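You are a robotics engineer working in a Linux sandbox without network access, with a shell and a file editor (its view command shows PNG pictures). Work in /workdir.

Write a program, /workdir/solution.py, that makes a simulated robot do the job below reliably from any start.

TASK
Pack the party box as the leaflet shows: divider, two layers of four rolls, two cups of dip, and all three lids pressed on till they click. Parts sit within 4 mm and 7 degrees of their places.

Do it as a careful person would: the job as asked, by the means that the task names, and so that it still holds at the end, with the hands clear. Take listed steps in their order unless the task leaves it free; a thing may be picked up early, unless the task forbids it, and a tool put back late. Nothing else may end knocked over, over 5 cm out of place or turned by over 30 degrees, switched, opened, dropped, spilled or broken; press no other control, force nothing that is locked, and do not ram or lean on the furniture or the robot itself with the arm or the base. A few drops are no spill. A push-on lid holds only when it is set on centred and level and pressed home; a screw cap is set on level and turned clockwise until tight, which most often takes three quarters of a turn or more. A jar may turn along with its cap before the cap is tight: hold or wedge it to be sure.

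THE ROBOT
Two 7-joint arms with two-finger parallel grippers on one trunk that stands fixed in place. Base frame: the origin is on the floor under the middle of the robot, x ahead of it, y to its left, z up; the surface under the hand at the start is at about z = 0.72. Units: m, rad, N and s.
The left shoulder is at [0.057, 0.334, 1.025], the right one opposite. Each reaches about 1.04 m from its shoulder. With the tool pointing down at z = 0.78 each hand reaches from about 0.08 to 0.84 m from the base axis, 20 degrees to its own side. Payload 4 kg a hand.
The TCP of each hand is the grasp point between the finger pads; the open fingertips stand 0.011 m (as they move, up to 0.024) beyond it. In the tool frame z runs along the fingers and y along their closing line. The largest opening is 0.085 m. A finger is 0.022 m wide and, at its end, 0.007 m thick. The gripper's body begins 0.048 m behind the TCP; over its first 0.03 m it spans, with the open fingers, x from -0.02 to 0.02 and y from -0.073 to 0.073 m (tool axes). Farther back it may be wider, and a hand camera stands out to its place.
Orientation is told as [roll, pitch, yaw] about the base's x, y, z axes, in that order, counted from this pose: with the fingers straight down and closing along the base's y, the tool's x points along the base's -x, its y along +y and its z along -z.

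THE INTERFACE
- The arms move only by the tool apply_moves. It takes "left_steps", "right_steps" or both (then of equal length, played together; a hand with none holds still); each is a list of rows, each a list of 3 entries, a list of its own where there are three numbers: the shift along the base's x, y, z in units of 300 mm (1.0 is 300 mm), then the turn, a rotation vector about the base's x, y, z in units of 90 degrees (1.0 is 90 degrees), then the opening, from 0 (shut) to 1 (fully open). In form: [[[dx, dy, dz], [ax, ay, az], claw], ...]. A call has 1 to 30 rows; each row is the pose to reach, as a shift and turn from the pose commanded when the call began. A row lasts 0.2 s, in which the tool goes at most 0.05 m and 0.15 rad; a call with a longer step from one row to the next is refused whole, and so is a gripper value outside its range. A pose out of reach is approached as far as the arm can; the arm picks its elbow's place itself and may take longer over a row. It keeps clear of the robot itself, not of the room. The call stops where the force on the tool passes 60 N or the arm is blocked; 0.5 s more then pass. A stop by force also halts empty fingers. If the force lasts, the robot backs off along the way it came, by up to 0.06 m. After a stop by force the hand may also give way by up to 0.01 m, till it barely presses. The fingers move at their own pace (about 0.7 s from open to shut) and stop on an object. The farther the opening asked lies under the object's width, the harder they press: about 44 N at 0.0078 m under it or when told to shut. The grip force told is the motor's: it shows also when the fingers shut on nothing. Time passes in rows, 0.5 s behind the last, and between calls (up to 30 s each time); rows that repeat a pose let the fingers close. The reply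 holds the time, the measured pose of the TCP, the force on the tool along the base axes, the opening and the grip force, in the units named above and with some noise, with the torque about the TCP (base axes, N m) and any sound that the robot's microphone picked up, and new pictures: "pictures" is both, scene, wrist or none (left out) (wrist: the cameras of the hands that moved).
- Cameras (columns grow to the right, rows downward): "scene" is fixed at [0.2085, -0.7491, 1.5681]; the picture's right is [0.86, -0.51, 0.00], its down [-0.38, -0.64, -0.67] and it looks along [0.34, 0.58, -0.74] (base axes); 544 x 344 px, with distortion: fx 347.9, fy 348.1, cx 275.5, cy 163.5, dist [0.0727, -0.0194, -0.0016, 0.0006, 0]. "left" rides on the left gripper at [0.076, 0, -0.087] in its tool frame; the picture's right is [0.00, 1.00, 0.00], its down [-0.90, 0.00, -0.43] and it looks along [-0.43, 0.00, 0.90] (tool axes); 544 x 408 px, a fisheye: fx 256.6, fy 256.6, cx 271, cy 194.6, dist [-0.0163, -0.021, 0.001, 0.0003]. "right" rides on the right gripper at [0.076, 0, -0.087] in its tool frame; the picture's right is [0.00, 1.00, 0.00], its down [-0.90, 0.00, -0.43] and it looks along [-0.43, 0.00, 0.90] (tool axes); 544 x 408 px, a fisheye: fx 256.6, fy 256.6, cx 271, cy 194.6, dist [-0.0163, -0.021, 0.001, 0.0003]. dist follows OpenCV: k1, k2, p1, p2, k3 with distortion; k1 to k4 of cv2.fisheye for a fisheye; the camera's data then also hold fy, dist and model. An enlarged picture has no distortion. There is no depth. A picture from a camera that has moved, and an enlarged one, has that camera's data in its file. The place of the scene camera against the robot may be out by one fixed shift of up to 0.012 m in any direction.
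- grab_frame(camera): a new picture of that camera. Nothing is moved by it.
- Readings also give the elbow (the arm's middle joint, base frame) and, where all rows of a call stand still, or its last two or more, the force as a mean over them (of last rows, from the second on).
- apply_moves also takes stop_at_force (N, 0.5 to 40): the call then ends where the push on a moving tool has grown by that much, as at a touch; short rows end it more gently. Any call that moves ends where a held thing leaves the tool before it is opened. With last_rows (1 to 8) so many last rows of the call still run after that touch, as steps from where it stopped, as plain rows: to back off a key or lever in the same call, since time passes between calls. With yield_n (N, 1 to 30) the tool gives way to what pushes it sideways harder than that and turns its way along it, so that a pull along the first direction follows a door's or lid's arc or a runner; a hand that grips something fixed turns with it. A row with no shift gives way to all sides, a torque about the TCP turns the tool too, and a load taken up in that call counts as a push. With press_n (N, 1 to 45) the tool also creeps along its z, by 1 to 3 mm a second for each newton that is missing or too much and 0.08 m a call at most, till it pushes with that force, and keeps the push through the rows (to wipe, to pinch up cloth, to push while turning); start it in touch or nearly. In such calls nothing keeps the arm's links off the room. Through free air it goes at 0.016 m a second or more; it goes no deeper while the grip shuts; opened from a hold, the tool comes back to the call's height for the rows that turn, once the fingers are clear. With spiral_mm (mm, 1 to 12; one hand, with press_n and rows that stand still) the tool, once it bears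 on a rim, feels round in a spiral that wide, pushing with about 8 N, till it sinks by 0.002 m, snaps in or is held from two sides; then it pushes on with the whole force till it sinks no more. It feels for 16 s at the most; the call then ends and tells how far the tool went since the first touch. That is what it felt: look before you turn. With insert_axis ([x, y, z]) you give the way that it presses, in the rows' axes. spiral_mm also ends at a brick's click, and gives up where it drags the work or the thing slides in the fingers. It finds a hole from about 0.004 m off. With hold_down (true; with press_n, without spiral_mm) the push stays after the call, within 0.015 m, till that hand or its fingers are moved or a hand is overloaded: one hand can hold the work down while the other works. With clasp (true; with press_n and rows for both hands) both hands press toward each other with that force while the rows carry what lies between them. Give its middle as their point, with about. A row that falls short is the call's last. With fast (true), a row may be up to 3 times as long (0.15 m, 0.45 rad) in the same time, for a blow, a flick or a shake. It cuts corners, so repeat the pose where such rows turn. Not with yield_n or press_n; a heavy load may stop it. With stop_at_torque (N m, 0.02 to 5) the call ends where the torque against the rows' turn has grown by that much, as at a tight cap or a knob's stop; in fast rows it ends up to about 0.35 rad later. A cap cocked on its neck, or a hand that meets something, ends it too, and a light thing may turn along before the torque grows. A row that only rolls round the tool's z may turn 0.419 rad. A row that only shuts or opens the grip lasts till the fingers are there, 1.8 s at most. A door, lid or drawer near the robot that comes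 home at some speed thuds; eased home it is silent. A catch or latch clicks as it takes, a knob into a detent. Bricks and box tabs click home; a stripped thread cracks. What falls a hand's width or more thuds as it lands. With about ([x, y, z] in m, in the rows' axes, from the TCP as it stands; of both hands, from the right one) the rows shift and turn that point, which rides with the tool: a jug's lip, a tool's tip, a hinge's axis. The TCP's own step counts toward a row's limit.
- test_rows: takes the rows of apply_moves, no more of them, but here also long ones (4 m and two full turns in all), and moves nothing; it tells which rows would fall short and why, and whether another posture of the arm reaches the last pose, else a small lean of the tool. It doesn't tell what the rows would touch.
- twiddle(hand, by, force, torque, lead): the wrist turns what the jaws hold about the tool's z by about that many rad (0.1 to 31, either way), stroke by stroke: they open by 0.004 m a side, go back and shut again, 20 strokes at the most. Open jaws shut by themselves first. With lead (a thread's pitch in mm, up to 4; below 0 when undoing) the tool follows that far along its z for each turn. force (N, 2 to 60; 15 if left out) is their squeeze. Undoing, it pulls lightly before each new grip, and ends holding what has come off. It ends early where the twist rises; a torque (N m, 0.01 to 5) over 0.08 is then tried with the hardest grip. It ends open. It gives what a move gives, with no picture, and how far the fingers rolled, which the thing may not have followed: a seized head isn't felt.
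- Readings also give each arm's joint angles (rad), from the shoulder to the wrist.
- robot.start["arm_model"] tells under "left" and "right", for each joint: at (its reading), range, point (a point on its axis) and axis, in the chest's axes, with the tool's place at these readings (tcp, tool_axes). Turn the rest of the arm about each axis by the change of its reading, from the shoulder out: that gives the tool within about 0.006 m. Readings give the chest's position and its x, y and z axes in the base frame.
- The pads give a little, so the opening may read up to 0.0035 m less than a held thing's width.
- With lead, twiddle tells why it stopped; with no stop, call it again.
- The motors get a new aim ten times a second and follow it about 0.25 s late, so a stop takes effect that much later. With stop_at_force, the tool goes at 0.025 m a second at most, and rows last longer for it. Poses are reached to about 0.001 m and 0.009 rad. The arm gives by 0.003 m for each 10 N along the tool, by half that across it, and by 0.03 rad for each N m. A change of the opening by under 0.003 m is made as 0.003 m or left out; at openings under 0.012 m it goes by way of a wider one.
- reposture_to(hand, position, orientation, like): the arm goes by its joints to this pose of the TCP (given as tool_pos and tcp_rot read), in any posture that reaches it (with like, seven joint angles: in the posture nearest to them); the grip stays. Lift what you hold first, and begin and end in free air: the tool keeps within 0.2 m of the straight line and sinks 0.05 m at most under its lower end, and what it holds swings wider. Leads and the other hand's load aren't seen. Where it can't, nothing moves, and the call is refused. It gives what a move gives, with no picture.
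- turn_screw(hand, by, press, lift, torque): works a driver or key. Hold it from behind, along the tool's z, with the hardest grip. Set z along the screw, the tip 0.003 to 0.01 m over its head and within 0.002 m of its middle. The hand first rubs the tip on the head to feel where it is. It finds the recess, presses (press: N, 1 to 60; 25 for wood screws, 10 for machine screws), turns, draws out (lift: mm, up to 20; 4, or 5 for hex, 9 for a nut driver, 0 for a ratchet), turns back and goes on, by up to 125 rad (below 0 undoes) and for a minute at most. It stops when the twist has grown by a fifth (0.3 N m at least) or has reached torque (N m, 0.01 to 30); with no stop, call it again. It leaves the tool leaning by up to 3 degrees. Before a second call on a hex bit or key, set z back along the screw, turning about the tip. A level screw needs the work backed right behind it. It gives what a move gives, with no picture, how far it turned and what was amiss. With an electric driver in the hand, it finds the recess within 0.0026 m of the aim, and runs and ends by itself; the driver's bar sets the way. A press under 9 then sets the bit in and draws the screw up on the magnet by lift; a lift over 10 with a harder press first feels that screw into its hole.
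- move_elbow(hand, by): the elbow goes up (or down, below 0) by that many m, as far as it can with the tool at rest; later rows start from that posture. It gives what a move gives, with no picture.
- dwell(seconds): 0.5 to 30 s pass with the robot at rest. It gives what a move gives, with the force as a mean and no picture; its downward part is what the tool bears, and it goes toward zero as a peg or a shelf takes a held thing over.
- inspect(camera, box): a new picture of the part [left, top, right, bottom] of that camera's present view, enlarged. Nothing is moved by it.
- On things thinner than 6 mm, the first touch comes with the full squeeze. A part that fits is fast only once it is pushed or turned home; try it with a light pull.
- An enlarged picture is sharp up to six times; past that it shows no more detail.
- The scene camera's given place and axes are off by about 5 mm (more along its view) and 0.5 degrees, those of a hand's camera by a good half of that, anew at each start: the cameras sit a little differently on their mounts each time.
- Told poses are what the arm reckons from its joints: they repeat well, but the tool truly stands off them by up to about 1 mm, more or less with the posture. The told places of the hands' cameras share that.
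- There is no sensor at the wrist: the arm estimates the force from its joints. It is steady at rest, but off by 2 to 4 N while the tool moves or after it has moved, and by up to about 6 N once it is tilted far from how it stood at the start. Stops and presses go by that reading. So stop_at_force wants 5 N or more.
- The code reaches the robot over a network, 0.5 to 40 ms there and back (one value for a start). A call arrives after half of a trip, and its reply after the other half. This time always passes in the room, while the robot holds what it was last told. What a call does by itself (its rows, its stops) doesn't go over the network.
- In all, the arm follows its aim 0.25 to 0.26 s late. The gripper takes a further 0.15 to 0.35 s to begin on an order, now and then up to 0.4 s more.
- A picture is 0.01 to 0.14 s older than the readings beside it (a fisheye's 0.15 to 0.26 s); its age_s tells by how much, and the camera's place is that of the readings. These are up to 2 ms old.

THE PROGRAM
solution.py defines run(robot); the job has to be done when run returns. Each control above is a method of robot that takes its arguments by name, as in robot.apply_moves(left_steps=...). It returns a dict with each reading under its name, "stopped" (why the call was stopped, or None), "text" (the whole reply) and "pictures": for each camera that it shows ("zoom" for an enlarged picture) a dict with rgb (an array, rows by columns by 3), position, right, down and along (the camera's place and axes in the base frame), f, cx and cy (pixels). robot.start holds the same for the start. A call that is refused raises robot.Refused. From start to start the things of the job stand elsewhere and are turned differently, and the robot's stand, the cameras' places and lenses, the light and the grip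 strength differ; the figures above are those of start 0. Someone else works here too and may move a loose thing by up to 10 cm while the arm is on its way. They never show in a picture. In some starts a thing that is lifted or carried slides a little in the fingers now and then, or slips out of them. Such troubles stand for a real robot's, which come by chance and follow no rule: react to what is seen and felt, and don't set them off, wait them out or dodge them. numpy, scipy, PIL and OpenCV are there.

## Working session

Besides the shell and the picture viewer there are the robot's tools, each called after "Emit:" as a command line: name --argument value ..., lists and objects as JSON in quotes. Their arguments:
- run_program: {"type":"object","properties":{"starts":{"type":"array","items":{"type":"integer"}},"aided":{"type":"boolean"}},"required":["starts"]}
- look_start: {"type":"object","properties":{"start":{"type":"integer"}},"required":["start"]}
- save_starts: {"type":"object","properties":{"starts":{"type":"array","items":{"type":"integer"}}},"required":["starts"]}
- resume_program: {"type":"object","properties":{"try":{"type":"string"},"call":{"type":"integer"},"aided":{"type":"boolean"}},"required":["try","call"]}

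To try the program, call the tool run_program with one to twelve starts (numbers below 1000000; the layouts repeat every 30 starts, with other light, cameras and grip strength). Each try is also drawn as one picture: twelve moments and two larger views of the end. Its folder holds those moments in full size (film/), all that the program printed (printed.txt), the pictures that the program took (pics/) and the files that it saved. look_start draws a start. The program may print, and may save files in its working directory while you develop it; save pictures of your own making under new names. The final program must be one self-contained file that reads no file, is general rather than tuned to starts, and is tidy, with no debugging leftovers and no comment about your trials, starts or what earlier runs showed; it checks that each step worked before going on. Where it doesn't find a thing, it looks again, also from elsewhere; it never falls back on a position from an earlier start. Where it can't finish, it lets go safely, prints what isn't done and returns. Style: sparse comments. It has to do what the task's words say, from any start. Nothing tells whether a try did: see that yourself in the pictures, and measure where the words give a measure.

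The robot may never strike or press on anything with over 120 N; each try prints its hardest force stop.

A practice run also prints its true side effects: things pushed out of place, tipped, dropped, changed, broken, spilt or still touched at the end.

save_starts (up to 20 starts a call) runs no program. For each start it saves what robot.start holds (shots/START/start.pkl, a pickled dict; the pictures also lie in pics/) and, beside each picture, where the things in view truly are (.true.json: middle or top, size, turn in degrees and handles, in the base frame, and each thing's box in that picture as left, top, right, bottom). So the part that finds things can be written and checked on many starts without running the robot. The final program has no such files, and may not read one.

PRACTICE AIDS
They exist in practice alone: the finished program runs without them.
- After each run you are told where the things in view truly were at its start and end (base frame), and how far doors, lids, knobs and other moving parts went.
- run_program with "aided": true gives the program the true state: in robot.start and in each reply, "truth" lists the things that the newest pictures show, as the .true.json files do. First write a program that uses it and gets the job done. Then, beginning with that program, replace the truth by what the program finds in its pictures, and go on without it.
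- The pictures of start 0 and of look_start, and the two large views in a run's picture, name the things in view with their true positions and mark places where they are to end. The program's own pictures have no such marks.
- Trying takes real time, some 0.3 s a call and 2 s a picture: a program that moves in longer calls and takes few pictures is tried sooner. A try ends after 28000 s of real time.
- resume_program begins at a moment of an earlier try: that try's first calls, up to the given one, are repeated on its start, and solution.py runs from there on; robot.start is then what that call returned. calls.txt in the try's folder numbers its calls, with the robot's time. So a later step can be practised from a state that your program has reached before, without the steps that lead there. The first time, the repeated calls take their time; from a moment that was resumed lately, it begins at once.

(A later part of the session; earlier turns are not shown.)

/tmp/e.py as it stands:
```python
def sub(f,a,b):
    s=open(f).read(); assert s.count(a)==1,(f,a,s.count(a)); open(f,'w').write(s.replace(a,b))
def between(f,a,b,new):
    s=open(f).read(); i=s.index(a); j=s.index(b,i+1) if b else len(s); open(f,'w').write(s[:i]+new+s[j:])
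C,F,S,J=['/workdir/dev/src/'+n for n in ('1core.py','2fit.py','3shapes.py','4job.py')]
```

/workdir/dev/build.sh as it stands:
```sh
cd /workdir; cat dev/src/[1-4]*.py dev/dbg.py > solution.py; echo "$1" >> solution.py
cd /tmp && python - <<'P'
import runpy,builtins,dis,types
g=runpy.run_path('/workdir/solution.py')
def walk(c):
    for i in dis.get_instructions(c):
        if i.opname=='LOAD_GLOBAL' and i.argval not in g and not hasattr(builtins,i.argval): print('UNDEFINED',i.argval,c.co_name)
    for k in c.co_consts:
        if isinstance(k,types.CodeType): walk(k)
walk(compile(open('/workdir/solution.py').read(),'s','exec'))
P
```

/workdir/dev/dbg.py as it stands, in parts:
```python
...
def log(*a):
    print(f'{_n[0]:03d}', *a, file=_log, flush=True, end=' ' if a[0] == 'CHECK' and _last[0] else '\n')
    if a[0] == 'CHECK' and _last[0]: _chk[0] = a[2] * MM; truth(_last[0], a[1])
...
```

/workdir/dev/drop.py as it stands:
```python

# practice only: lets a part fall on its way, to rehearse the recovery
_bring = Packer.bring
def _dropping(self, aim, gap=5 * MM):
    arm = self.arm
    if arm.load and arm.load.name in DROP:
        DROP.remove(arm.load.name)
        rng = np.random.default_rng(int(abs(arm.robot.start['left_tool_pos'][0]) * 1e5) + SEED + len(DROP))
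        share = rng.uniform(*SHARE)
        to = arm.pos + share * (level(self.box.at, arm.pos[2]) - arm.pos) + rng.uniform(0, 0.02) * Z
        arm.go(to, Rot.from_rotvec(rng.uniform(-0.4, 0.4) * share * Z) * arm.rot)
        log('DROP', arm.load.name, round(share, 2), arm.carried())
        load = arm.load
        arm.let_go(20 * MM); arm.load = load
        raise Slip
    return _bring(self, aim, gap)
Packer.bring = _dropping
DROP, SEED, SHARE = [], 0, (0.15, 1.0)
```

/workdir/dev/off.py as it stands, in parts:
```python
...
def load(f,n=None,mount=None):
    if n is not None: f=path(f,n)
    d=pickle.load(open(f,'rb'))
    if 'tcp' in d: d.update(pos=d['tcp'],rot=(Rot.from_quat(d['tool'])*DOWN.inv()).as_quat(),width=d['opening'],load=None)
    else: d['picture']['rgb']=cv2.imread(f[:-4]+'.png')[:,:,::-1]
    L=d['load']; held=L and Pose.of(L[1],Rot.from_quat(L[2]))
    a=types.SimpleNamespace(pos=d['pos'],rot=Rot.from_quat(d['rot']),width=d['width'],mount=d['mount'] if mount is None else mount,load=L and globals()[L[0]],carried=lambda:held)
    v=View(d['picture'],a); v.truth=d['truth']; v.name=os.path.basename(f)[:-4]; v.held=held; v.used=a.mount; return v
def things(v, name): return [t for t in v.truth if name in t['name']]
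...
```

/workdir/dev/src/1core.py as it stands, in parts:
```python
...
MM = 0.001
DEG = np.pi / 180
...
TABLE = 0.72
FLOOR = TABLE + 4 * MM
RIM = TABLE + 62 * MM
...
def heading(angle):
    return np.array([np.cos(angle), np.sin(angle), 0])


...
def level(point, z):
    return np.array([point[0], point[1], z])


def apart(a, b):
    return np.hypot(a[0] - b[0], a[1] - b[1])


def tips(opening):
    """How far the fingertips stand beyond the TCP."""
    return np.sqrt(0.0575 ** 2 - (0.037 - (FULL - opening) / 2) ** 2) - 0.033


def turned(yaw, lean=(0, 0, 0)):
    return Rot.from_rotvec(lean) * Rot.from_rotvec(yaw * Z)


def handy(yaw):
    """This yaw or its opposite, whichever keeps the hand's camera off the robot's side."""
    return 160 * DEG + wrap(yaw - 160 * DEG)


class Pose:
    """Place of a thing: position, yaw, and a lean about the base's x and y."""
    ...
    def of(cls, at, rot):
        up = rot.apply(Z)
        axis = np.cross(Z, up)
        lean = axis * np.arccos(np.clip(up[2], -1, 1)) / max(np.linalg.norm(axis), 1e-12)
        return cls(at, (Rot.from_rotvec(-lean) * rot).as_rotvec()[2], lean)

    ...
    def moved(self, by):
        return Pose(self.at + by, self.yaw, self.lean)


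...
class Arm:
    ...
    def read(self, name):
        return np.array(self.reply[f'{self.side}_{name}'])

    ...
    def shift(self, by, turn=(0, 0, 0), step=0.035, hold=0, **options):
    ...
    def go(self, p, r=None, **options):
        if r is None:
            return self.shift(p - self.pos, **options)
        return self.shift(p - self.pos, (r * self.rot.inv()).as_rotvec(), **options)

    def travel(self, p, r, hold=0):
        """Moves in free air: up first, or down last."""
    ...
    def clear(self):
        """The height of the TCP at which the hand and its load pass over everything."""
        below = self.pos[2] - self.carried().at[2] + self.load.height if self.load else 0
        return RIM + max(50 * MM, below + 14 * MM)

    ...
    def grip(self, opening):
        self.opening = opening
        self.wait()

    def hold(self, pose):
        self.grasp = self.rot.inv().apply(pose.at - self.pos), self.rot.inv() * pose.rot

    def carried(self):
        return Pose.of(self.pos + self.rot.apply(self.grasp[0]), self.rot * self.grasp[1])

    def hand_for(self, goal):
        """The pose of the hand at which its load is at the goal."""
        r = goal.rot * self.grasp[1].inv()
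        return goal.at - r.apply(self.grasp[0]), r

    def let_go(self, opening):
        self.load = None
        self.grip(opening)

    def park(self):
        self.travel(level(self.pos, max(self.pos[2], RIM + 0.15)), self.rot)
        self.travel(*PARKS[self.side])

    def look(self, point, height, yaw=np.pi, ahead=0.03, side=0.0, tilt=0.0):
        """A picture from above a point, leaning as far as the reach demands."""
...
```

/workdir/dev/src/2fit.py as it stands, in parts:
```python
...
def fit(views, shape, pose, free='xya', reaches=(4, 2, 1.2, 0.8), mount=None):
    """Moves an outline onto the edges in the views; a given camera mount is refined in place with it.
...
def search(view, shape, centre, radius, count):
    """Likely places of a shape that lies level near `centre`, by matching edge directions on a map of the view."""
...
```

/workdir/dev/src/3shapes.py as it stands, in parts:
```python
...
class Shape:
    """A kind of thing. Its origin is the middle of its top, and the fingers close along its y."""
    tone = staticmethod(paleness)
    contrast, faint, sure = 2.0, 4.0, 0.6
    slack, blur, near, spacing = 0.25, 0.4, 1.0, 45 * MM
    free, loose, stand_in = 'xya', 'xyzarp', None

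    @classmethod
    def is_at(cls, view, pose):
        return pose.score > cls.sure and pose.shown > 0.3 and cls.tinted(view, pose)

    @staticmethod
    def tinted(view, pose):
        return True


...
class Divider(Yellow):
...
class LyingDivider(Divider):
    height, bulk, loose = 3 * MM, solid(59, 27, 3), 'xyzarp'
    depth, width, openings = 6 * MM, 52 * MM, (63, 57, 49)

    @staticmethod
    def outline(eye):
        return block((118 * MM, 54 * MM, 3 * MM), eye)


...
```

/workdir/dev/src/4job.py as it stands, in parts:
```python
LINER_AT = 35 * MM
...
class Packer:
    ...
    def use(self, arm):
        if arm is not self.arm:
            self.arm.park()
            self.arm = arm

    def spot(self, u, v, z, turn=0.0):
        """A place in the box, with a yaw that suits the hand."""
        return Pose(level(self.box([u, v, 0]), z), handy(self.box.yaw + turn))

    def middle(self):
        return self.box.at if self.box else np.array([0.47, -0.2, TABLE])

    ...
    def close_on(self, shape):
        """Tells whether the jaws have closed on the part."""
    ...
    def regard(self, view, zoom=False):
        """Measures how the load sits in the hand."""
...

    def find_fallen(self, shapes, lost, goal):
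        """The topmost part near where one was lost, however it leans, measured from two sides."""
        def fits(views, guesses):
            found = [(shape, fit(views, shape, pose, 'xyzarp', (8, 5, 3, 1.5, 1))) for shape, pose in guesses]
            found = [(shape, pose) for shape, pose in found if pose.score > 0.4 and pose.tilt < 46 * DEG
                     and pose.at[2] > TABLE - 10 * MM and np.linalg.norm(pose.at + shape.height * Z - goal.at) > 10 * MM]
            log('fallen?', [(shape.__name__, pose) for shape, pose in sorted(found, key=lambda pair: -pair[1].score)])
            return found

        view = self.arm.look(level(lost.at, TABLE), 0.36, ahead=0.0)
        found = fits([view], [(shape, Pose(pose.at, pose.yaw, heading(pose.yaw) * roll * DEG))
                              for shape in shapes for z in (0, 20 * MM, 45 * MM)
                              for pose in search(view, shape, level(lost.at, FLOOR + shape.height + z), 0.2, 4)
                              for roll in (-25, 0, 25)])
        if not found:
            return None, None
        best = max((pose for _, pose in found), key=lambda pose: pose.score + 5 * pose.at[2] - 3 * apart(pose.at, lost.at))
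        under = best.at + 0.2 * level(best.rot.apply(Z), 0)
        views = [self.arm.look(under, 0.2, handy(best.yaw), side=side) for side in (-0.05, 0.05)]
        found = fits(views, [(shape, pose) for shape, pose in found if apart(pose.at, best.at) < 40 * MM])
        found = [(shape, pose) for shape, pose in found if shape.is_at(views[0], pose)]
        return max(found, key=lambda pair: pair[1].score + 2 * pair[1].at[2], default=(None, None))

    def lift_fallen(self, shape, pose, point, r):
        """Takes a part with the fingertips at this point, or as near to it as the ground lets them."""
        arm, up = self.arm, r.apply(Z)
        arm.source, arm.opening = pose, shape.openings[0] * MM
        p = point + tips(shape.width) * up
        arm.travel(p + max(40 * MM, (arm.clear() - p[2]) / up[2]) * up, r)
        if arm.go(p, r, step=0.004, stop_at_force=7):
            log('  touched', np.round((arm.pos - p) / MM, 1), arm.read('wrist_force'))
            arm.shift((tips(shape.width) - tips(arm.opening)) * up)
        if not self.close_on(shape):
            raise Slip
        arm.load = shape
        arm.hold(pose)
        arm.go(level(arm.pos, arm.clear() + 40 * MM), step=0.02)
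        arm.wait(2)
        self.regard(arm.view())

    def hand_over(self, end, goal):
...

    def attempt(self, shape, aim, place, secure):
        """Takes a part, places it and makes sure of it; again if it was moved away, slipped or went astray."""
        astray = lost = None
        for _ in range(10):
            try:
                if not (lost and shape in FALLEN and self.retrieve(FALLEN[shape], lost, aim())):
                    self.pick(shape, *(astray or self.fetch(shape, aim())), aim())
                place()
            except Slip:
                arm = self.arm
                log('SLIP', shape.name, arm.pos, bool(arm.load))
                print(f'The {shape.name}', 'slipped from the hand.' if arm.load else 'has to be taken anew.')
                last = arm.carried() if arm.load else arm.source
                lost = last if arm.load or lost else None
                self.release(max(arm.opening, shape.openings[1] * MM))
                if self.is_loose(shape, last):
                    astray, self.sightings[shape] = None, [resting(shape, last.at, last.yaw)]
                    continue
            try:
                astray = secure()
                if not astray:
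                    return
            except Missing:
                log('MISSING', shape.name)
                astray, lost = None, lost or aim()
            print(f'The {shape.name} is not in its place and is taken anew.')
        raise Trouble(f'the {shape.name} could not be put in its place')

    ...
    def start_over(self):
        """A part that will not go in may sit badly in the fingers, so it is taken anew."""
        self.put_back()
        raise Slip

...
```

View /tmp/m.png

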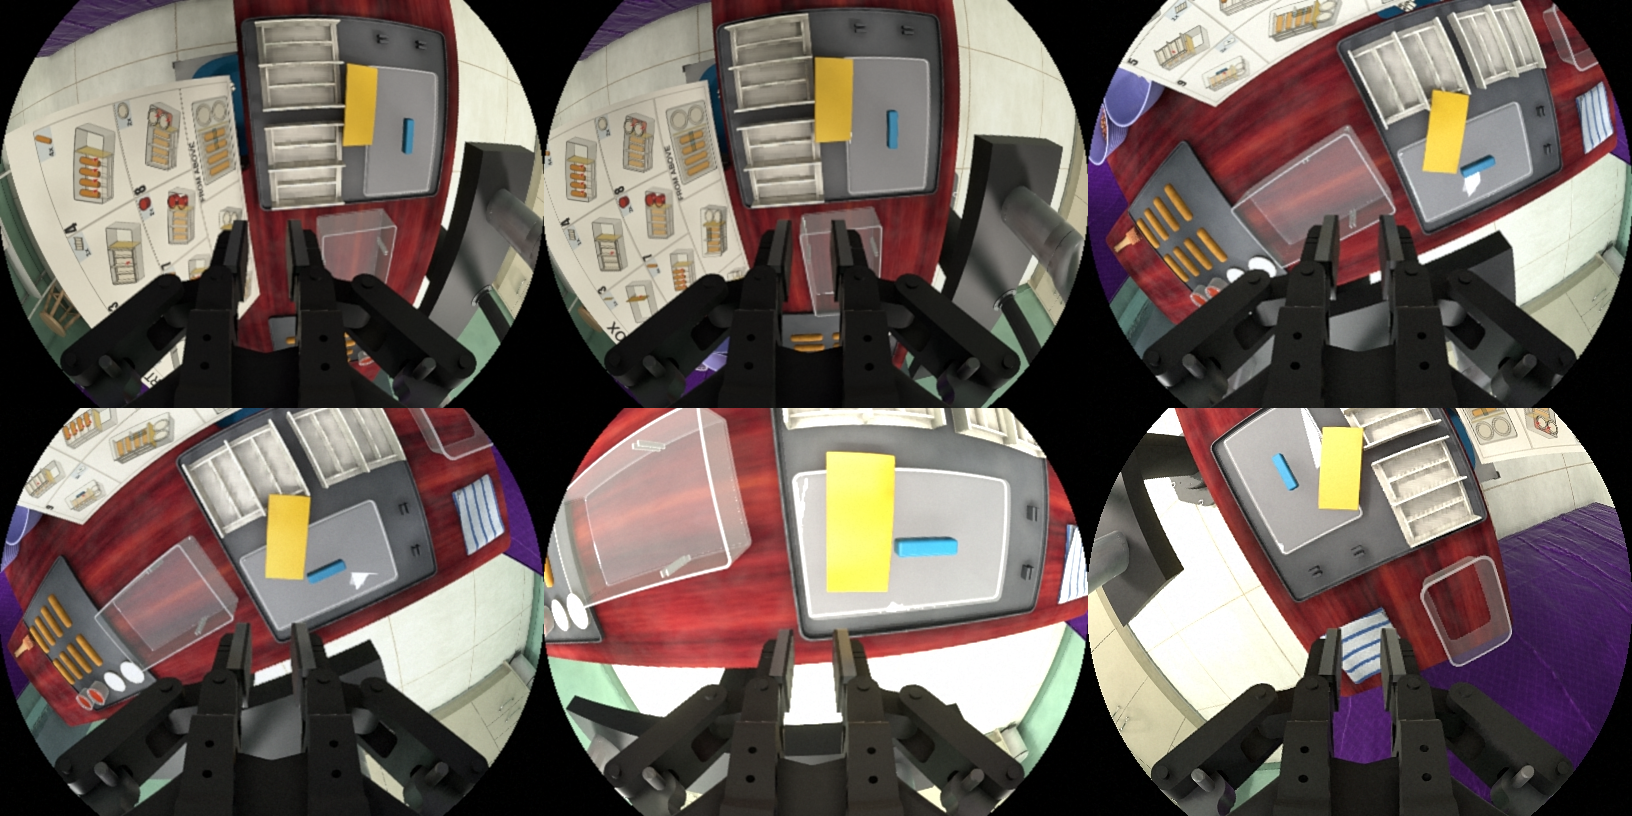

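```bash
cd /workdir; grep "fallen?" runs/080_start11/log.txt | tail -2 | cut -c1-900; cat > /tmp/ed4.py <<'E'
exec(open('/tmp/e.py').read())
sub(S,"depth, width, openings = 6 * MM, 52 * MM, (63, 57, 49)","depth, width, openings, holds = 5 * MM, 52 * MM, (63, 57, 49), (36, -36, 46, -46, 27, -27)")
sub(S,"free, loose, stand_in = 'xya', 'xyzarp', None","free, loose, stand_in, holds = 'xya', 'xyzarp', None, (0,)")
between(J,'''    def find_fallen(''','''    def attempt(''','''    def find_fallen(self, shapes, lost, goal):
        """The topmost part near where one was lost, however it leans, measured from two sides."""
        def fits(views, guesses):
            found = [(shape, fit(views, shape, pose, 'xyzarp', (8, 5, 3, 1.5, 1))) for shape, pose in guesses]
            log('fallen?', [(shape.__name__, pose) for shape, pose in sorted(found, key=lambda pair: -pair[1].score)[:8]])
            return [(shape, pose) for shape, pose in found if pose.score > 0.4 and pose.tilt < 46 * DEG
                    and TABLE - 20 * MM < pose.at[2] - shape.height < RIM + 15 * MM
                    and np.linalg.norm(pose.at + shape.height * Z - goal.at) > 10 * MM]

        def rank(pair):
            return pair[1].score + 3 * (pair[1].at[2] - pair[0].height - apart(pair[1].at, lost.at))

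        view = self.arm.look(level(lost.at, TABLE), 0.36, ahead=0.0)
        found = fits([view], [(shape, Pose(pose.at, pose.yaw, heading(pose.yaw) * roll * DEG))
                              for shape in shapes for z in (0, 20 * MM, 45 * MM)
                              for pose in search(view, shape, level(lost.at, FLOOR + shape.height + z), 0.2, 4)
                              for roll in (-25, 0, 25)])
        if found:
            _, best = max(found, key=rank)
            views = [self.arm.look(level(best(0.2 * Z), TABLE), 0.24, handy(best.yaw), side=s) for s in (-0.05, 0.05)]
            found = fits(views, [(shape, pose) for shape, pose in found if apart(pose.at, best.at) < 60 * MM])
            found = [(shape, pose) for shape, pose in found if shape.is_at(views[0], pose)]
        return max(found, key=rank, default=(None, None))

    def reach_for(self, shape, pose, along):
        """Tells whether the fingertips get down beside a part that leans. A flat one is taken from straight above."""
        arm, point, r = self.arm, pose([along, 0, -shape.depth]), pose.rot
        if shape is LyingDivider:
            point, r = pose([along, 0, -1.5 * MM]) - (27 * MM * abs(r.apply(Y)[2]) + 3.5 * MM) * Z, turned(pose.yaw)
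        up = r.apply(Z)
        p, arm.opening = point + tips(shape.width) * up, shape.openings[0] * MM
        arm.travel(p + max(40 * MM, (arm.clear() - p[2]) / up[2]) * up, r)
        if arm.go(p, r, step=0.004, stop_at_force=7):
            log('  touched', along, np.round((arm.pos - p) / MM, 1), arm.read('wrist_force'))
            arm.shift((tips(shape.width) - tips(arm.opening)) * up)
        return np.linalg.norm(arm.pos - p) < shape.depth

    def hand_over(self, along, goal):
        """The other hand takes by its faces the divider that this one holds by its edges, so far off its middle."""
        giver, taker = self.arm, self.arms[self.arm is self.arms[0]]
        lean = 45 * DEG * X * np.sign(taker.shoulder[1])
        giver.travel(*giver.hand_for(Pose((0.45, self.box.at[1], RIM + 0.11), np.pi, lean)))
        flat = giver.carried()
        rot = Rot.from_rotvec(-2 * lean) * flat.rot
        upright = Pose.of(flat(-1.5 * MM * Z) + rot.apply(Z) * Divider.height / 2, rot)
        pitch = Rot.from_rotvec(taker.pitch([goal.moved(0.04 * Z)]) * Y)
        p, r = upright([along - 52 * MM * np.sign(along), 0, tips(Divider.width) - Divider.depth]), rot * pitch
        self.arm, taker.opening, away = taker, Divider.openings[0] * MM, 70 * MM * rot.apply(Z)
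        taker.travel(p + away, r)
        if taker.go(p, r, step=0.005, stop_at_force=10) or not self.close_on(Divider):
            taker.grip(Divider.openings[0] * MM)
            taker.shift(away)
            self.use(giver)
            self.start_over()
        log('taker', np.round((taker.pos - p) / MM, 1), pitch.as_rotvec()[1] / DEG)
        taker.load, taker.source = Divider, self.spot(LINER_AT, 0, FLOOR + Divider.height)
        taker.hold(Pose.of(upright.at, taker.rot * pitch.inv()))
        giver.let_go(66 * MM)
        giver.shift(70 * MM * giver.rot.apply(Z))
        giver.park()

    def retrieve(self, shapes, lost, goal):
        """Takes up a part that fell and does not stand as it did. Tells whether there was one."""
        arm = self.arm
        shape, pose = self.find_fallen(shapes, lost, goal)
        log('fallen', shape and shape.__name__, pose)
        if not shape or shape is not LyingDivider and pose.tilt < 3 * DEG and pose.at[2] < FLOOR + shape.height + 4 * MM:
            return False
        arm.source = pose = Pose(pose.at, handy(pose.yaw), pose.lean)
        for along in np.array(shape.holds) * MM:
            if self.reach_for(shape, pose, along) and self.close_on(shape):
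                break
        else:
            raise Slip
        arm.load = shape
        arm.hold(pose)
        arm.go(level(arm.pos, arm.clear() + 40 * MM), step=0.02)
        arm.go(arm.pos, turned(pose.yaw), hold=3)
        self.regard(arm.view())
        if shape is LyingDivider:
            self.hand_over(along, goal)
        return True

''')
E
python /tmp/ed4.py; bash dev/build.sh "$(cat dev/drop.py)
DROP=['divider','liner']; SEED=5; SHARE=(0.1,0.55); SKIP=('cup','box lid','roll','even')"
```

```text
030 fallen? [('LyingDivider', [424.0 -399.1 737.7 a150.1 l0.7,-0.8 s1.00]), ('LyingDivider', [424.0 -399.1 737.7 a150.1 l-0.2,-0.3 s1.00]), ('LyingDivider', [424.0 -399.0 737.7 a150.1 l-1.3,0.3 s1.00]), ('LyingDivider', [424.0 -399.1 737.7 a150.1 l0.3,-0.6 s1.00]), ('LyingDivider', [424.0 -399.1 737.7 a150.1 l-0.2,-0.3 s1.00]), ('LyingDivider', [424.0 -399.0 737.7 a150.1 l-0.9,0.1 s1.00]), ('LyingDivider', [424.0 -399.1 737.7 a150.1 l-0.4,0.2 s1.00]), ('LyingDivider', [424.0 -399.1 737.7 a150.1 l-0.2,-0.3 s1.00]), ('LyingDivider', [424.1 -399.3 737.8 a150.1 l2.5,-0.7 s1.00]), ('LyingDivider', [424.0 -399.0 737.8 a150.1 l-2.5,1.3 s1.00]), ('LyingDivider', [424.0 -399.1 737.7 a150.1 l-0.2,-0.3 s1.00]), ('LyingDivider', [423.9 -399.0 737.7 a150.1 l-0.8,-0.3 s1.00]), ('Divider', [428.3 -388.8 739.3 a151.1 l13.3,-18.2 s0.67]), ('Divider', [454.6 -426.3 978.4 a149.5 l17.4,-7.5 s0.63]), ('Divid
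032 fallen? []
```

Emit:
run_program --starts '[8,11,12,13,14,15]' --aided true

```text
start 8: the program ran to its end; ended at 284 s after 168 calls; force stops 0; side effects: none; picture: runs/081_start8/film.png
truly, at the start (base frame, m): party box middle [0.436, -0.247, 0.751], turned -88.0 degrees; divider middle [0.355, -0.637, 0.751], turned -90.0 degrees; fluted liner middle [0.518, -0.445, 0.737], turned -90.0 degrees; fried party roll middle [0.528, 0.178, 0.734], turned 0.0 degrees; fried party roll middle [0.529, 0.123, 0.734], turned 0.0 degrees; fried party roll middle [0.529, 0.068, 0.734], turned 0.0 degrees; fried party roll middle [0.53, 0.013, 0.734], turned 0.0 degrees; fluted liner middle [0.518, -0.595, 0.737], turned -90.0 degrees; fried party roll middle [0.421, 0.177, 0.734], turned 0.0 degrees; fried party roll middle [0.422, 0.122, 0.734], turned 0.0 degrees; fried party roll middle [0.422, 0.067, 0.734], turned 0.0 degrees; fried party roll middle [0.423, 0.012, 0.734], turned 0.0 degrees; dip cup middle [0.329, 0.17, 0.742], turned -90.0 degrees; dip cup middle [0.33, 0.097, 0.742], turned -90.0 degrees; cup lid middle [0.331, 0.024, 0.728], turned -90.0 degrees; cup lid middle [0.331, -0.049, 0.728], turned -90.0 degrees
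truly, at the end (base frame, m): party box middle [0.436, -0.247, 0.751], turned -88.0 degrees; divider middle [0.437, -0.282, 0.751], turned 92.0 degrees; fluted liner middle [0.434, -0.213, 0.763], turned -88.0 degrees; fried party roll middle [0.528, 0.178, 0.734], turned 0.0 degrees; fried party roll middle [0.529, 0.123, 0.734], turned 0.0 degrees; fried party roll middle [0.529, 0.068, 0.734], turned 0.0 degrees; fried party roll middle [0.53, 0.013, 0.734], turned 0.0 degrees; fluted liner middle [0.435, -0.212, 0.737], turned -88.0 degrees; fried party roll middle [0.421, 0.177, 0.734], turned 0.0 degrees; fried party roll middle [0.422, 0.122, 0.734], turned 0.0 degrees; fried party roll middle [0.422, 0.067, 0.734], turned 0.0 degrees; fried party roll middle [0.423, 0.012, 0.734], turned 0.0 degrees; dip cup middle [0.329, 0.17, 0.742], turned -90.0 degrees; dip cup middle [0.33, 0.097, 0.742], turned -90.0 degrees; cup lid middle [0.331, 0.024, 0.728], turned -90.0 degrees; cup lid middle [0.331, -0.049, 0.728], turned -90.0 degrees
The divider slipped from the hand.
The liner slipped from the hand.
The box is packed and all three lids clicked.

start 11: the program ran to its end; ended at 297 s after 183 calls; force stops 0; side effects: none; picture: runs/081_start11/film.png
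truly, at the start (base frame, m): party box middle [0.421, -0.185, 0.751], turned -85.0 degrees; divider middle [0.357, -0.579, 0.751], turned -91.0 degrees; fluted liner middle [0.523, -0.389, 0.737], turned -91.0 degrees; fried party roll middle [0.52, 0.225, 0.734], turned 3.0 degrees; fried party roll middle [0.523, 0.17, 0.734], turned 3.0 degrees; fried party roll middle [0.526, 0.116, 0.734], turned 3.0 degrees; fried party roll middle [0.529, 0.061, 0.734], turned 3.0 degrees; fluted liner middle [0.521, -0.539, 0.737], turned -91.0 degrees; fried party roll middle [0.413, 0.22, 0.734], turned 3.0 degrees; fried party roll middle [0.416, 0.165, 0.734], turned 3.0 degrees; fried party roll middle [0.419, 0.11, 0.734], turned 3.0 degrees; fried party roll middle [0.422, 0.055, 0.734], turned 3.0 degrees; dip cup middle [0.321, 0.208, 0.742], turned -87.0 degrees; dip cup middle [0.325, 0.136, 0.742], turned -87.0 degrees; cup lid middle [0.329, 0.063, 0.728], turned -87.0 degrees; cup lid middle [0.333, -0.01, 0.728], turned -87.0 degrees
truly, at the end (base frame, m): party box middle [0.421, -0.185, 0.751], turned -85.0 degrees; divider middle [0.424, -0.22, 0.751], turned -85.0 degrees; fluted liner middle [0.418, -0.15, 0.763], turned -85.0 degrees; fried party roll middle [0.52, 0.225, 0.734], turned 3.0 degrees; fried party roll middle [0.523, 0.17, 0.734], turned 3.0 degrees; fried party roll middle [0.526, 0.116, 0.734], turned 3.0 degrees; fried party roll middle [0.529, 0.061, 0.734], turned 3.0 degrees; fluted liner middle [0.419, -0.15, 0.737], turned -85.0 degrees; fried party roll middle [0.413, 0.22, 0.734], turned 3.0 degrees; fried party roll middle [0.416, 0.165, 0.734], turned 3.0 degrees; fried party roll middle [0.419, 0.11, 0.734], turned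 3.0 degrees; fried party roll middle [0.422, 0.055, 0.734], turned 3.0 degrees; dip cup middle [0.321, 0.208, 0.742], turned -87.0 degrees; dip cup middle [0.325, 0.136, 0.742], turned -87.0 degrees; cup lid middle [0.329, 0.063, 0.728], turned -87.0 degrees; cup lid middle [0.333, -0.01, 0.728], turned -87.0 degrees
The divider slipped from the hand.
The liner slipped from the hand.
The box is packed and all three lids clicked.

start 12: the program ran to its end; ended at 282 s after 164 calls; force stops 0; side effects: none; picture: runs/081_start12/film.png
truly, at the start (base frame, m): party box middle [0.383, -0.193, 0.751], turned -94.0 degrees; divider middle [0.305, -0.587, 0.751], turned -90.0 degrees; fluted liner middle [0.468, -0.395, 0.737], turned -90.0 degrees; fried party roll middle [0.463, 0.232, 0.734], turned 0.0 degrees; fried party roll middle [0.463, 0.177, 0.734], turned 0.0 degrees; fried party roll middle [0.463, 0.122, 0.734], turned 0.0 degrees; fried party roll middle [0.463, 0.067, 0.734], turned 0.0 degrees; fluted liner middle [0.468, -0.545, 0.737], turned -90.0 degrees; fried party roll middle [0.356, 0.232, 0.734], turned 0.0 degrees; fried party roll middle [0.356, 0.177, 0.734], turned 0.0 degrees; fried party roll middle [0.356, 0.122, 0.734], turned 0.0 degrees; fried party roll middle [0.356, 0.067, 0.734], turned 0.0 degrees; dip cup middle [0.264, 0.227, 0.742], turned -90.0 degrees; dip cup middle [0.264, 0.154, 0.742], turned -90.0 degrees; cup lid middle [0.264, 0.081, 0.728], turned -90.0 degrees; cup lid middle [0.264, 0.008, 0.728], turned -90.0 degrees
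truly, at the end (base frame, m): party box middle [0.382, -0.193, 0.751], turned -94.0 degrees; divider middle [0.379, -0.228, 0.751], turned 86.0 degrees; fluted liner middle [0.384, -0.159, 0.763], turned -94.0 degrees; fried party roll middle [0.463, 0.232, 0.734], turned 0.0 degrees; fried party roll middle [0.463, 0.177, 0.734], turned 0.0 degrees; fried party roll middle [0.463, 0.122, 0.734], turned 0.0 degrees; fried party roll middle [0.463, 0.067, 0.734], turned 0.0 degrees; fluted liner middle [0.384, -0.158, 0.737], turned -94.0 degrees; fried party roll middle [0.356, 0.232, 0.734], turned 0.0 degrees; fried party roll middle [0.356, 0.177, 0.734], turned 0.0 degrees; fried party roll middle [0.356, 0.122, 0.734], turned 0.0 degrees; fried party roll middle [0.356, 0.067, 0.734], turned 0.0 degrees; dip cup middle [0.264, 0.227, 0.742], turned -90.0 degrees; dip cup middle [0.264, 0.154, 0.742], turned -90.0 degrees; cup lid middle [0.264, 0.081, 0.728], turned -90.0 degrees; cup lid middle [0.264, 0.008, 0.728], turned -90.0 degrees
The divider slipped from the hand.
The liner slipped from the hand.
The box is packed and all three lids clicked.

start 13: the program ran to its end; ended at 692 s after 553 calls; force stops 0; side effects: none; picture: runs/081_start13/film.png
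truly, at the start (base frame, m): party box middle [0.52, -0.136, 0.751], turned -92.0 degrees; divider middle [0.455, -0.537, 0.751], turned -90.0 degrees; fluted liner middle [0.618, -0.345, 0.737], turned -90.0 degrees; fried party roll middle [0.605, 0.277, 0.734], turned 3.0 degrees; fried party roll middle [0.608, 0.222, 0.734], turned 3.0 degrees; fried party roll middle [0.611, 0.167, 0.734], turned 3.0 degrees; fried party roll middle [0.614, 0.112, 0.734], turned 3.0 degrees; fluted liner middle [0.618, -0.495, 0.737], turned -90.0 degrees; fried party roll middle [0.498, 0.271, 0.734], turned 3.0 degrees; fried party roll middle [0.501, 0.216, 0.734], turned 3.0 degrees; fried party roll middle [0.504, 0.161, 0.734], turned 3.0 degrees; fried party roll middle [0.507, 0.106, 0.734], turned 3.0 degrees; dip cup middle [0.407, 0.26, 0.742], turned -87.0 degrees; dip cup middle [0.411, 0.187, 0.742], turned -87.0 degrees; cup lid middle [0.415, 0.114, 0.728], turned -87.0 degrees; cup lid middle [0.419, 0.041, 0.728], turned -87.0 degrees
truly, at the end (base frame, m): party box middle [0.523, -0.138, 0.751], turned -91.0 degrees; divider middle [0.522, -0.097, 0.751], turned -2.0 degrees; fluted liner middle [0.618, -0.345, 0.737], turned -90.0 degrees; fried party roll middle [0.605, 0.277, 0.734], turned 3.0 degrees; fried party roll middle [0.608, 0.222, 0.734], turned 3.0 degrees; fried party roll middle [0.611, 0.167, 0.734], turned 3.0 degrees; fried party roll middle [0.614, 0.112, 0.734], turned 3.0 degrees; fluted liner middle [0.618, -0.495, 0.737], turned -90.0 degrees; fried party roll middle [0.498, 0.271, 0.734], turned 3.0 degrees; fried party roll middle [0.501, 0.216, 0.734], turned 3.0 degrees; fried party roll middle [0.504, 0.161, 0.734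], turned 3.0 degrees; fried party roll middle [0.507, 0.106, 0.734], turned 3.0 degrees; dip cup middle [0.407, 0.26, 0.742], turned -87.0 degrees; dip cup middle [0.411, 0.187, 0.742], turned -87.0 degrees; cup lid middle [0.415, 0.114, 0.728], turned -87.0 degrees; cup lid middle [0.419, 0.041, 0.728], turned -87.0 degrees
The divider slipped from the hand.
The divider slipped from the hand.
The divider is not in its place and is taken anew.
The divider slipped from the hand.
The divider has to be taken anew.
The divider is not in its place and is taken anew.
Stopped: no divider to be found. Not done: divider, liner 1, roll 1 of layer 1, roll 2 of layer 1, roll 3 of layer 1, roll 4 of layer 1, evening out layer 1, liner 2, roll 1 of layer 2, roll 2 of layer 2, roll 3 of layer 2, roll 4 of layer 2, evening out layer 2, cup 1, cup 2, cup lid 1, cup lid 2, box lid

start 14: the program ran to its end; ended at 279 s after 152 calls; force stops 0; side effects: none; picture: runs/081_start14/film.png
truly, at the start (base frame, m): party box middle [0.583, -0.242, 0.751], turned -93.0 degrees; divider middle [0.505, -0.637, 0.751], turned -90.0 degrees; fluted liner middle [0.668, -0.445, 0.737], turned -90.0 degrees; fried party roll middle [0.667, 0.175, 0.734], turned 0.0 degrees; fried party roll middle [0.667, 0.12, 0.734], turned 0.0 degrees; fried party roll middle [0.667, 0.065, 0.734], turned 0.0 degrees; fried party roll middle [0.667, 0.01, 0.734], turned 0.0 degrees; fluted liner middle [0.668, -0.595, 0.737], turned -90.0 degrees; fried party roll middle [0.56, 0.175, 0.734], turned 0.0 degrees; fried party roll middle [0.56, 0.12, 0.734], turned 0.0 degrees; fried party roll middle [0.56, 0.065, 0.734], turned 0.0 degrees; fried party roll middle [0.56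, 0.01, 0.734], turned 0.0 degrees; dip cup middle [0.468, 0.169, 0.742], turned -90.0 degrees; dip cup middle [0.468, 0.096, 0.742], turned -90.0 degrees; cup lid middle [0.468, 0.023, 0.728], turned -90.0 degrees; cup lid middle [0.468, -0.05, 0.728], turned -90.0 degrees
truly, at the end (base frame, m): party box middle [0.582, -0.239, 0.751], turned -94.0 degrees; divider middle [0.585, -0.202, 0.777], turned 177.0 degrees; fluted liner middle [0.668, -0.445, 0.737], turned -90.0 degrees; fried party roll middle [0.667, 0.175, 0.734], turned 0.0 degrees; fried party roll middle [0.667, 0.12, 0.734], turned 0.0 degrees; fried party roll middle [0.667, 0.065, 0.734], turned 0.0 degrees; fried party roll middle [0.667, 0.01, 0.734], turned 0.0 degrees; fluted liner middle [0.668, -0.595, 0.737], turned -90.0 degrees; fried party roll middle [0.56, 0.175, 0.734], turned 0.0 degrees; fried party roll middle [0.56, 0.12, 0.734], turned 0.0 degrees; fried party roll middle [0.56, 0.065, 0.734], turned 0.0 degrees; fried party roll middle [0.56, 0.01, 0.734], turned 0.0 degrees; dip cup middle [0.468, 0.169, 0.742], turned -90.0 degrees; dip cup middle [0.468, 0.096, 0.742], turned -90.0 degrees; cup lid middle [0.468, 0.023, 0.728], turned -90.0 degrees; cup lid middle [0.468, -0.05, 0.728], turned -90.0 degrees
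The divider slipped from the hand.
The divider has to be taken anew.
The divider is not in its place and is taken anew.
Stopped: no divider to be found. Not done: divider, liner 1, roll 1 of layer 1, roll 2 of layer 1, roll 3 of layer 1, roll 4 of layer 1, evening out layer 1, liner 2, roll 1 of layer 2, roll 2 of layer 2, roll 3 of layer 2, roll 4 of layer 2, evening out layer 2, cup 1, cup 2, cup lid 1, cup lid 2, box lid

start 15: the program ran to its end; ended at 328 s after 193 calls; force stops 0; side effects: none; picture: runs/081_start15/film.png
truly, at the start (base frame, m): party box middle [0.466, -0.249, 0.751], turned -90.0 degrees; divider middle [0.405, -0.637, 0.751], turned -90.0 degrees; fluted liner middle [0.568, -0.445, 0.737], turned -90.0 degrees; fried party roll middle [0.57, 0.175, 0.734], turned 1.0 degrees; fried party roll middle [0.571, 0.12, 0.734], turned 1.0 degrees; fried party roll middle [0.572, 0.065, 0.734], turned 1.0 degrees; fried party roll middle [0.573, 0.01, 0.734], turned 1.0 degrees; fluted liner middle [0.568, -0.595, 0.737], turned -90.0 degrees; fried party roll middle [0.463, 0.174, 0.734], turned 1.0 degrees; fried party roll middle [0.464, 0.119, 0.734], turned 1.0 degrees; fried party roll middle [0.465, 0.064, 0.734], turned 1.0 degrees; fried party roll middle [0.466, 0.009, 0.734], turned 1.0 degrees; dip cup middle [0.371, 0.166, 0.742], turned -89.0 degrees; dip cup middle [0.372, 0.093, 0.742], turned -89.0 degrees; cup lid middle [0.374, 0.02, 0.728], turned -89.0 degrees; cup lid middle [0.375, -0.053, 0.728], turned -89.0 degrees
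truly, at the end (base frame, m): party box middle [0.466, -0.249, 0.751], turned -90.0 degrees; divider middle [0.466, -0.285, 0.751], turned 90.0 degrees; fluted liner middle [0.466, -0.215, 0.763], turned -89.0 degrees; fried party roll middle [0.57, 0.175, 0.734], turned 1.0 degrees; fried party roll middle [0.571, 0.12, 0.734], turned 1.0 degrees; fried party roll middle [0.572, 0.065, 0.734], turned 1.0 degrees; fried party roll middle [0.573, 0.01, 0.734], turned 1.0 degrees; fluted liner middle [0.465, -0.215, 0.737], turned -90.0 degrees; fried party roll middle [0.463, 0.174, 0.734], turned 1.0 degrees; fried party roll middle [0.464, 0.119, 0.734], turned 1.0 degrees; fried party roll middle [0.465, 0.064, 0.734], turned 1.0 degrees; fried party roll middle [0.466, 0.009, 0.734], turned 1.0 degrees; dip cup middle [0.371, 0.166, 0.742], turned -89.0 degrees; dip cup middle [0.372, 0.093, 0.742], turned -89.0 degrees; cup lid middle [0.374, 0.02, 0.728], turned -89.0 degrees; cup lid middle [0.375, -0.053, 0.728], turned -89.0 degrees
The divider slipped from the hand.
The divider slipped from the hand.
The liner slipped from the hand.
The box is packed and all three lids clicked.
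```

```bash
cd /workdir; for s in 13 14; do echo "## $s"; sed -n '/DROP/,$p' runs/081_start$s/log.txt | grep -v "elbow\|fallen?\|STOP stopped.*force on\|sighted" | cut -c1-150 | awk '{ if ($2=="try") printf "%s ", $5; else print }' | head -60; done;  cat > /tmp/t.py <<'E'
exec(open('/workdir/dev/off.py').read())
for s in (13,14):
  last=None
  for f in sorted(glob.glob(f'/workdir/runs/081_start{s}/*.pkl'))[17:]:
    v=load(f); t=things(v,'divider')
    if v.held and t and 'z_' not in v.name:
        t=t[0]; d=np.array(t['centre'])-v.held(-v.load[1][0][0][2]*-0.5*Z)
        k=(t['tilt'],tuple(np.round(d/0.003)))
        if k!=last: print(s,v.name,t['centre'],t['yaw'],t['tilt'],np.round(d/MM,1),'hand',v.hand)
        last=k
E
python /tmp/t.py | head -40
```

```text
## 13
017 DROP divider 0.51 [488.4 -331.5 868.4 a172.1 l-0.1,0.3 s0.00]
017 SLIP divider [ 0.4879 -0.3317  0.8723] True
020 fallen LyingDivider [446.0 -337.7 746.9 a4.7 l-19.7,-1.9 s1.00]
020 grip 0.0515 19.6 0.7556 [-1.4 -0.9  5.5]
021 HEARD thud
021 STOP stopped in row 8 (right hand): the held thing left the tool; the commanded pose is now the measured one
021 SLIP divider [ 0.4139 -0.1721  0.8931] True
022 CHECK divider [-35.  -0.  -4.] [0. 0. 0.] 0.0 true
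022 MISSING divider
025 fallen LyingDivider [384.5 -211.0 729.8 a135.1 l-5.8,-1.2 s1.00]
025 grip 0.0465 4.8 0.7453 [-4.1 -7.2  8.6]
025   touched -0.036000000000000004 [-0.6  0.8  8. ] [-1.1 -3.3 -1. ]
025 grip 0.0488 10.8 0.7435 [-1.5 -4.4  9. ]
025 STOP stopped in row 3 (right hand): the held thing left the tool; the commanded pose is now the measured one
025 SLIP divider [ 0.3519 -0.1789  0.7823] True
028 fallen LyingDivider [385.9 -209.7 729.8 a134.8 l-2.7,-5.4 s1.00]
028 grip 0.054 23.1 0.742 [-1.8 -0.4 -2.7]
029 grip 0.0032 36.0 0.913 [-0.9  3.7  2.1]
029 taker [-1.   0.2 -0.4] 0.0
031 held divider [-1.7  0.5 -0. ] [0.1 0.  0. ] 0.78
031 lowered 5.8 [-0.8  1.1  0.9] True
775.5 775.4 768.4 761.8 039 lowered 29.1 [-0.6 -0.5  0.5] True
040   box [1.62 1.41] -0.18 0.98
768.1 775.1 045 lowered 0.7 [0.5 1.1 1.9] False
775.2 774.7 774.5 774.5 774.2 774.5 059 lowered 3.9 [0.9 1.4 6.7] False
770.2 770.2 065 held divider [-2.5  0.4  0. ] [-0.1 -0.   0. ] 0.98
770.0 770.2 769.8 770.1 073 lowered 7.5 [0.2 0.7 0.2] True
075 held divider [ 1.7  0.3 -0. ] [-0.2 -0.   0. ] 1.0
762.9 075 lowered 37.8 [-1.7  0.   1.3] True
762.4 077 lowered 38.0 [-0.9  0.5  0. ] True
762.5 079 lowered 37.9 [-0.8  0.6  0.6] True
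762.5 081 lowered 37.7 [-0.8  0.8  1.3] True
762.5 083 lowered 37.9 [-1.4 -0.4  2.1] True
761.8 085 lowered 37.3 [-1.1 -0.6  1. ] True
087 lowered 37.3 [-2.2 -0.6  0.7] True
087 lowered -0.3 [-0.7 -0.9  1.9] False
087 SLIP divider [ 0.5221 -0.1136  0.8326] False
088 CHECK divider [-35.   0.  -4.] [0. 0. 0.] 0.0 true (41 2 -31 a-1 t179)
088 MISSING divider
091 fallen None None
092 search divider 0.19 [383.1 -211.9 778.0 a135.2 s0.00] []
093 search divider 0.34 [383.1 -211.9 778.0 a135.2 s0.00] []
## 14
017 DROP divider 0.5 [543.7 -440.6 864.3 a-175.8 l0.1,-0.1 s0.00]
017 SLIP divider [ 0.5438 -0.4401  0.8674] True
020 fallen LyingDivider [517.3 -411.4 738.4 a4.5 l0.6,-1.3 s0.95]
020 grip 0.0543 19.5 0.755 [0.9 1.7 3. ]
021 grip 0.0031 27.8 0.9144 [-0.2 -1.7 -0.1]
021 taker [-0.1  0.   0.4] 24.0
023 lowered 44.9 [-1.   1.8  1.6] True
025 lowered 44.1 [-0.1  0.9 -0.8] True
027 lowered 43.7 [ 0.1  0.5 -0.7] True
029 held divider [-1.7  0.2  0. ] [ 0.  0. -0.] 1.0
029 lowered 46.6 [-1.6 -0.7 -0.4] True
031 lowered 31.0 [ 1.6  0.6 -0.6] True
031 lowered 7.8 [-0.4  0.9  2.1] True
031 SLIP divider [ 0.5829 -0.2213  0.8323] False
032 CHECK divider [-35.   0.  -4.] [0. 0. 0.] 0.0 true (37 -0 -5 a1 t30)
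032 MISSING divider
035 fallen None None
036 search divider 0.19 [544.1 -440.1 778.0 a-175.7 s0.00] []
037 search divider 0.34 [544.1 -440.1 778.0 a-175.7 s0.00] []
13 021r_retrieve [0.446, -0.338, 0.859] -85.0 71 [ 0.5 -0.1 -0.6] hand [409.90 -340.70 869.70 a-175.10 s0.00]
13 029r_retrieve [0.386, -0.21, 0.858] -64.0 88 [-0.5 -0.5 -0.4] hand [360.90 -183.80 872.30 a134.82 s0.00]
13 030l_examine [0.459, -0.133, 0.854] 88.0 180 [-0.7  1.1  0.3] hand [474.80 -134.00 884.80 a178.19 l-0.3,0.2 s0.00]
13 031l_approach [0.521, -0.169, 0.818] 88.0 176 [ 1.4  0.9 -2.9] hand [535.90 -170.10 852.10 a177.73 l0.3,-0.1 s0.00]
13 032l_enter [0.519, -0.17, 0.807] 88.0 176 [-0.1  1.1  2.9] hand [533.70 -170.70 841.10 a178.02 l0.4,-0.2 s0.00]
13 040l_enter [0.517, -0.17, 0.807] 88.0 177 [-0.3  0.9  2.7] hand [532.30 -170.70 841.30 a177.90 l0.2,0.1 s0.00]
13 044l_examine [0.46, -0.134, 0.852] 88.0 176 [0.7 1.  2.8] hand [474.30 -134.80 886.20 a177.79 l-0.1,-0.2 s0.00]
13 060l_enter [0.521, -0.17, 0.809] 89.0 174 [0.5 0.9 5.5] hand [535.30 -170.50 845.10 a178.94 l0.6,-0.1 s0.00]
13 064l_enter [0.522, -0.171, 0.806] 88.0 170 [1.5 0.  2.3] hand [535.50 -171.20 845.20 a178.02 l0.3,0.2 s0.00]
13 066l_enter [0.522, -0.172, 0.806] 89.0 170 [-1.1  0.7  2.3] hand [535.50 -172.30 845.30 a178.76 l0.3,-0.0 s0.00]
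13 074l_enter [0.52, -0.171, 0.813] 89.0 170 [-1.6  0.8  9.5] hand [533.80 -171.40 852.50 a178.88 l0.0,0.2 s0.00]
13 076l_enter [0.521, -0.171, 0.813] 89.0 170 [0.8 1.  9. ] hand [534.00 -171.60 853.00 a178.82 l0.2,-0.0 s0.00]
13 080l_enter [0.521, -0.171, 0.813] 88.0 169 [0.2 1.1 9.5] hand [534.30 -171.60 852.50 a178.42 s0.00]
14 021r_retrieve [0.517, -0.412, 0.852] 2.0 90 [ 0.1 -0.1 -0.6] hand [481.80 -414.90 870.70 a-175.50 l-0.1,-0.0 s0.00]
14 022l_examine [0.503, -0.228, 0.852] -94.0 18 [ 1.4  0.4 -0.8] hand [526.30 -227.60 878.20 a176.62 l-6.7,-6.3 s0.00]
14 023l_approach [0.582, -0.276, 0.82] -93.0 0 [ 0.7  0.2 -0.3] hand [597.20 -277.70 851.80 a176.59 l-1.9,-23.8 s0.00]
14 024l_examine [0.502, -0.229, 0.853] -94.0 19 [-0.2 -0.1 -0.2] hand [525.90 -228.20 878.80 a176.76 l-6.4,-6.1 s0.00]
14 025l_approach [0.582, -0.277, 0.82] -94.0 0 [ 1.3  0.  -0.6] hand [596.60 -278.50 852.50 a176.45 l-2.1,-23.9 s0.00]
14 026l_examine [0.502, -0.229, 0.852] -94.0 19 [-0.6 -0.1 -0.1] hand [526.10 -228.40 878.10 a176.74 l-6.6,-6.2 s0.00]
14 027l_approach [0.582, -0.277, 0.821] -94.0 1 [1.5 0.1 0.1] hand [596.40 -278.60 853.20 a176.53 l-2.2,-23.7 s0.00]
14 028l_examine [0.502, -0.228, 0.853] -94.0 19 [ 0.3  0.3 -0.3] hand [525.60 -227.80 879.60 a176.49 l-7.0,-6.2 s0.00]
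14 029l_approach [0.581, -0.277, 0.822] -93.0 1 [1.  0.2 1.5] hand [596.00 -278.70 853.20 a176.59 l-1.9,-23.8 s0.00]
14 030l_examine [0.502, -0.228, 0.856] -94.0 26 [-0.1  0.5  4.7] hand [525.70 -227.90 878.10 a176.47 l-6.5,-6.0 s0.00]
14 031l_approach [0.579, -0.277, 0.826] -93.0 7 [-1.6 -0.4  4.9] hand [595.50 -278.20 853.90 a176.68 l-2.0,-23.8 s0.00]
```

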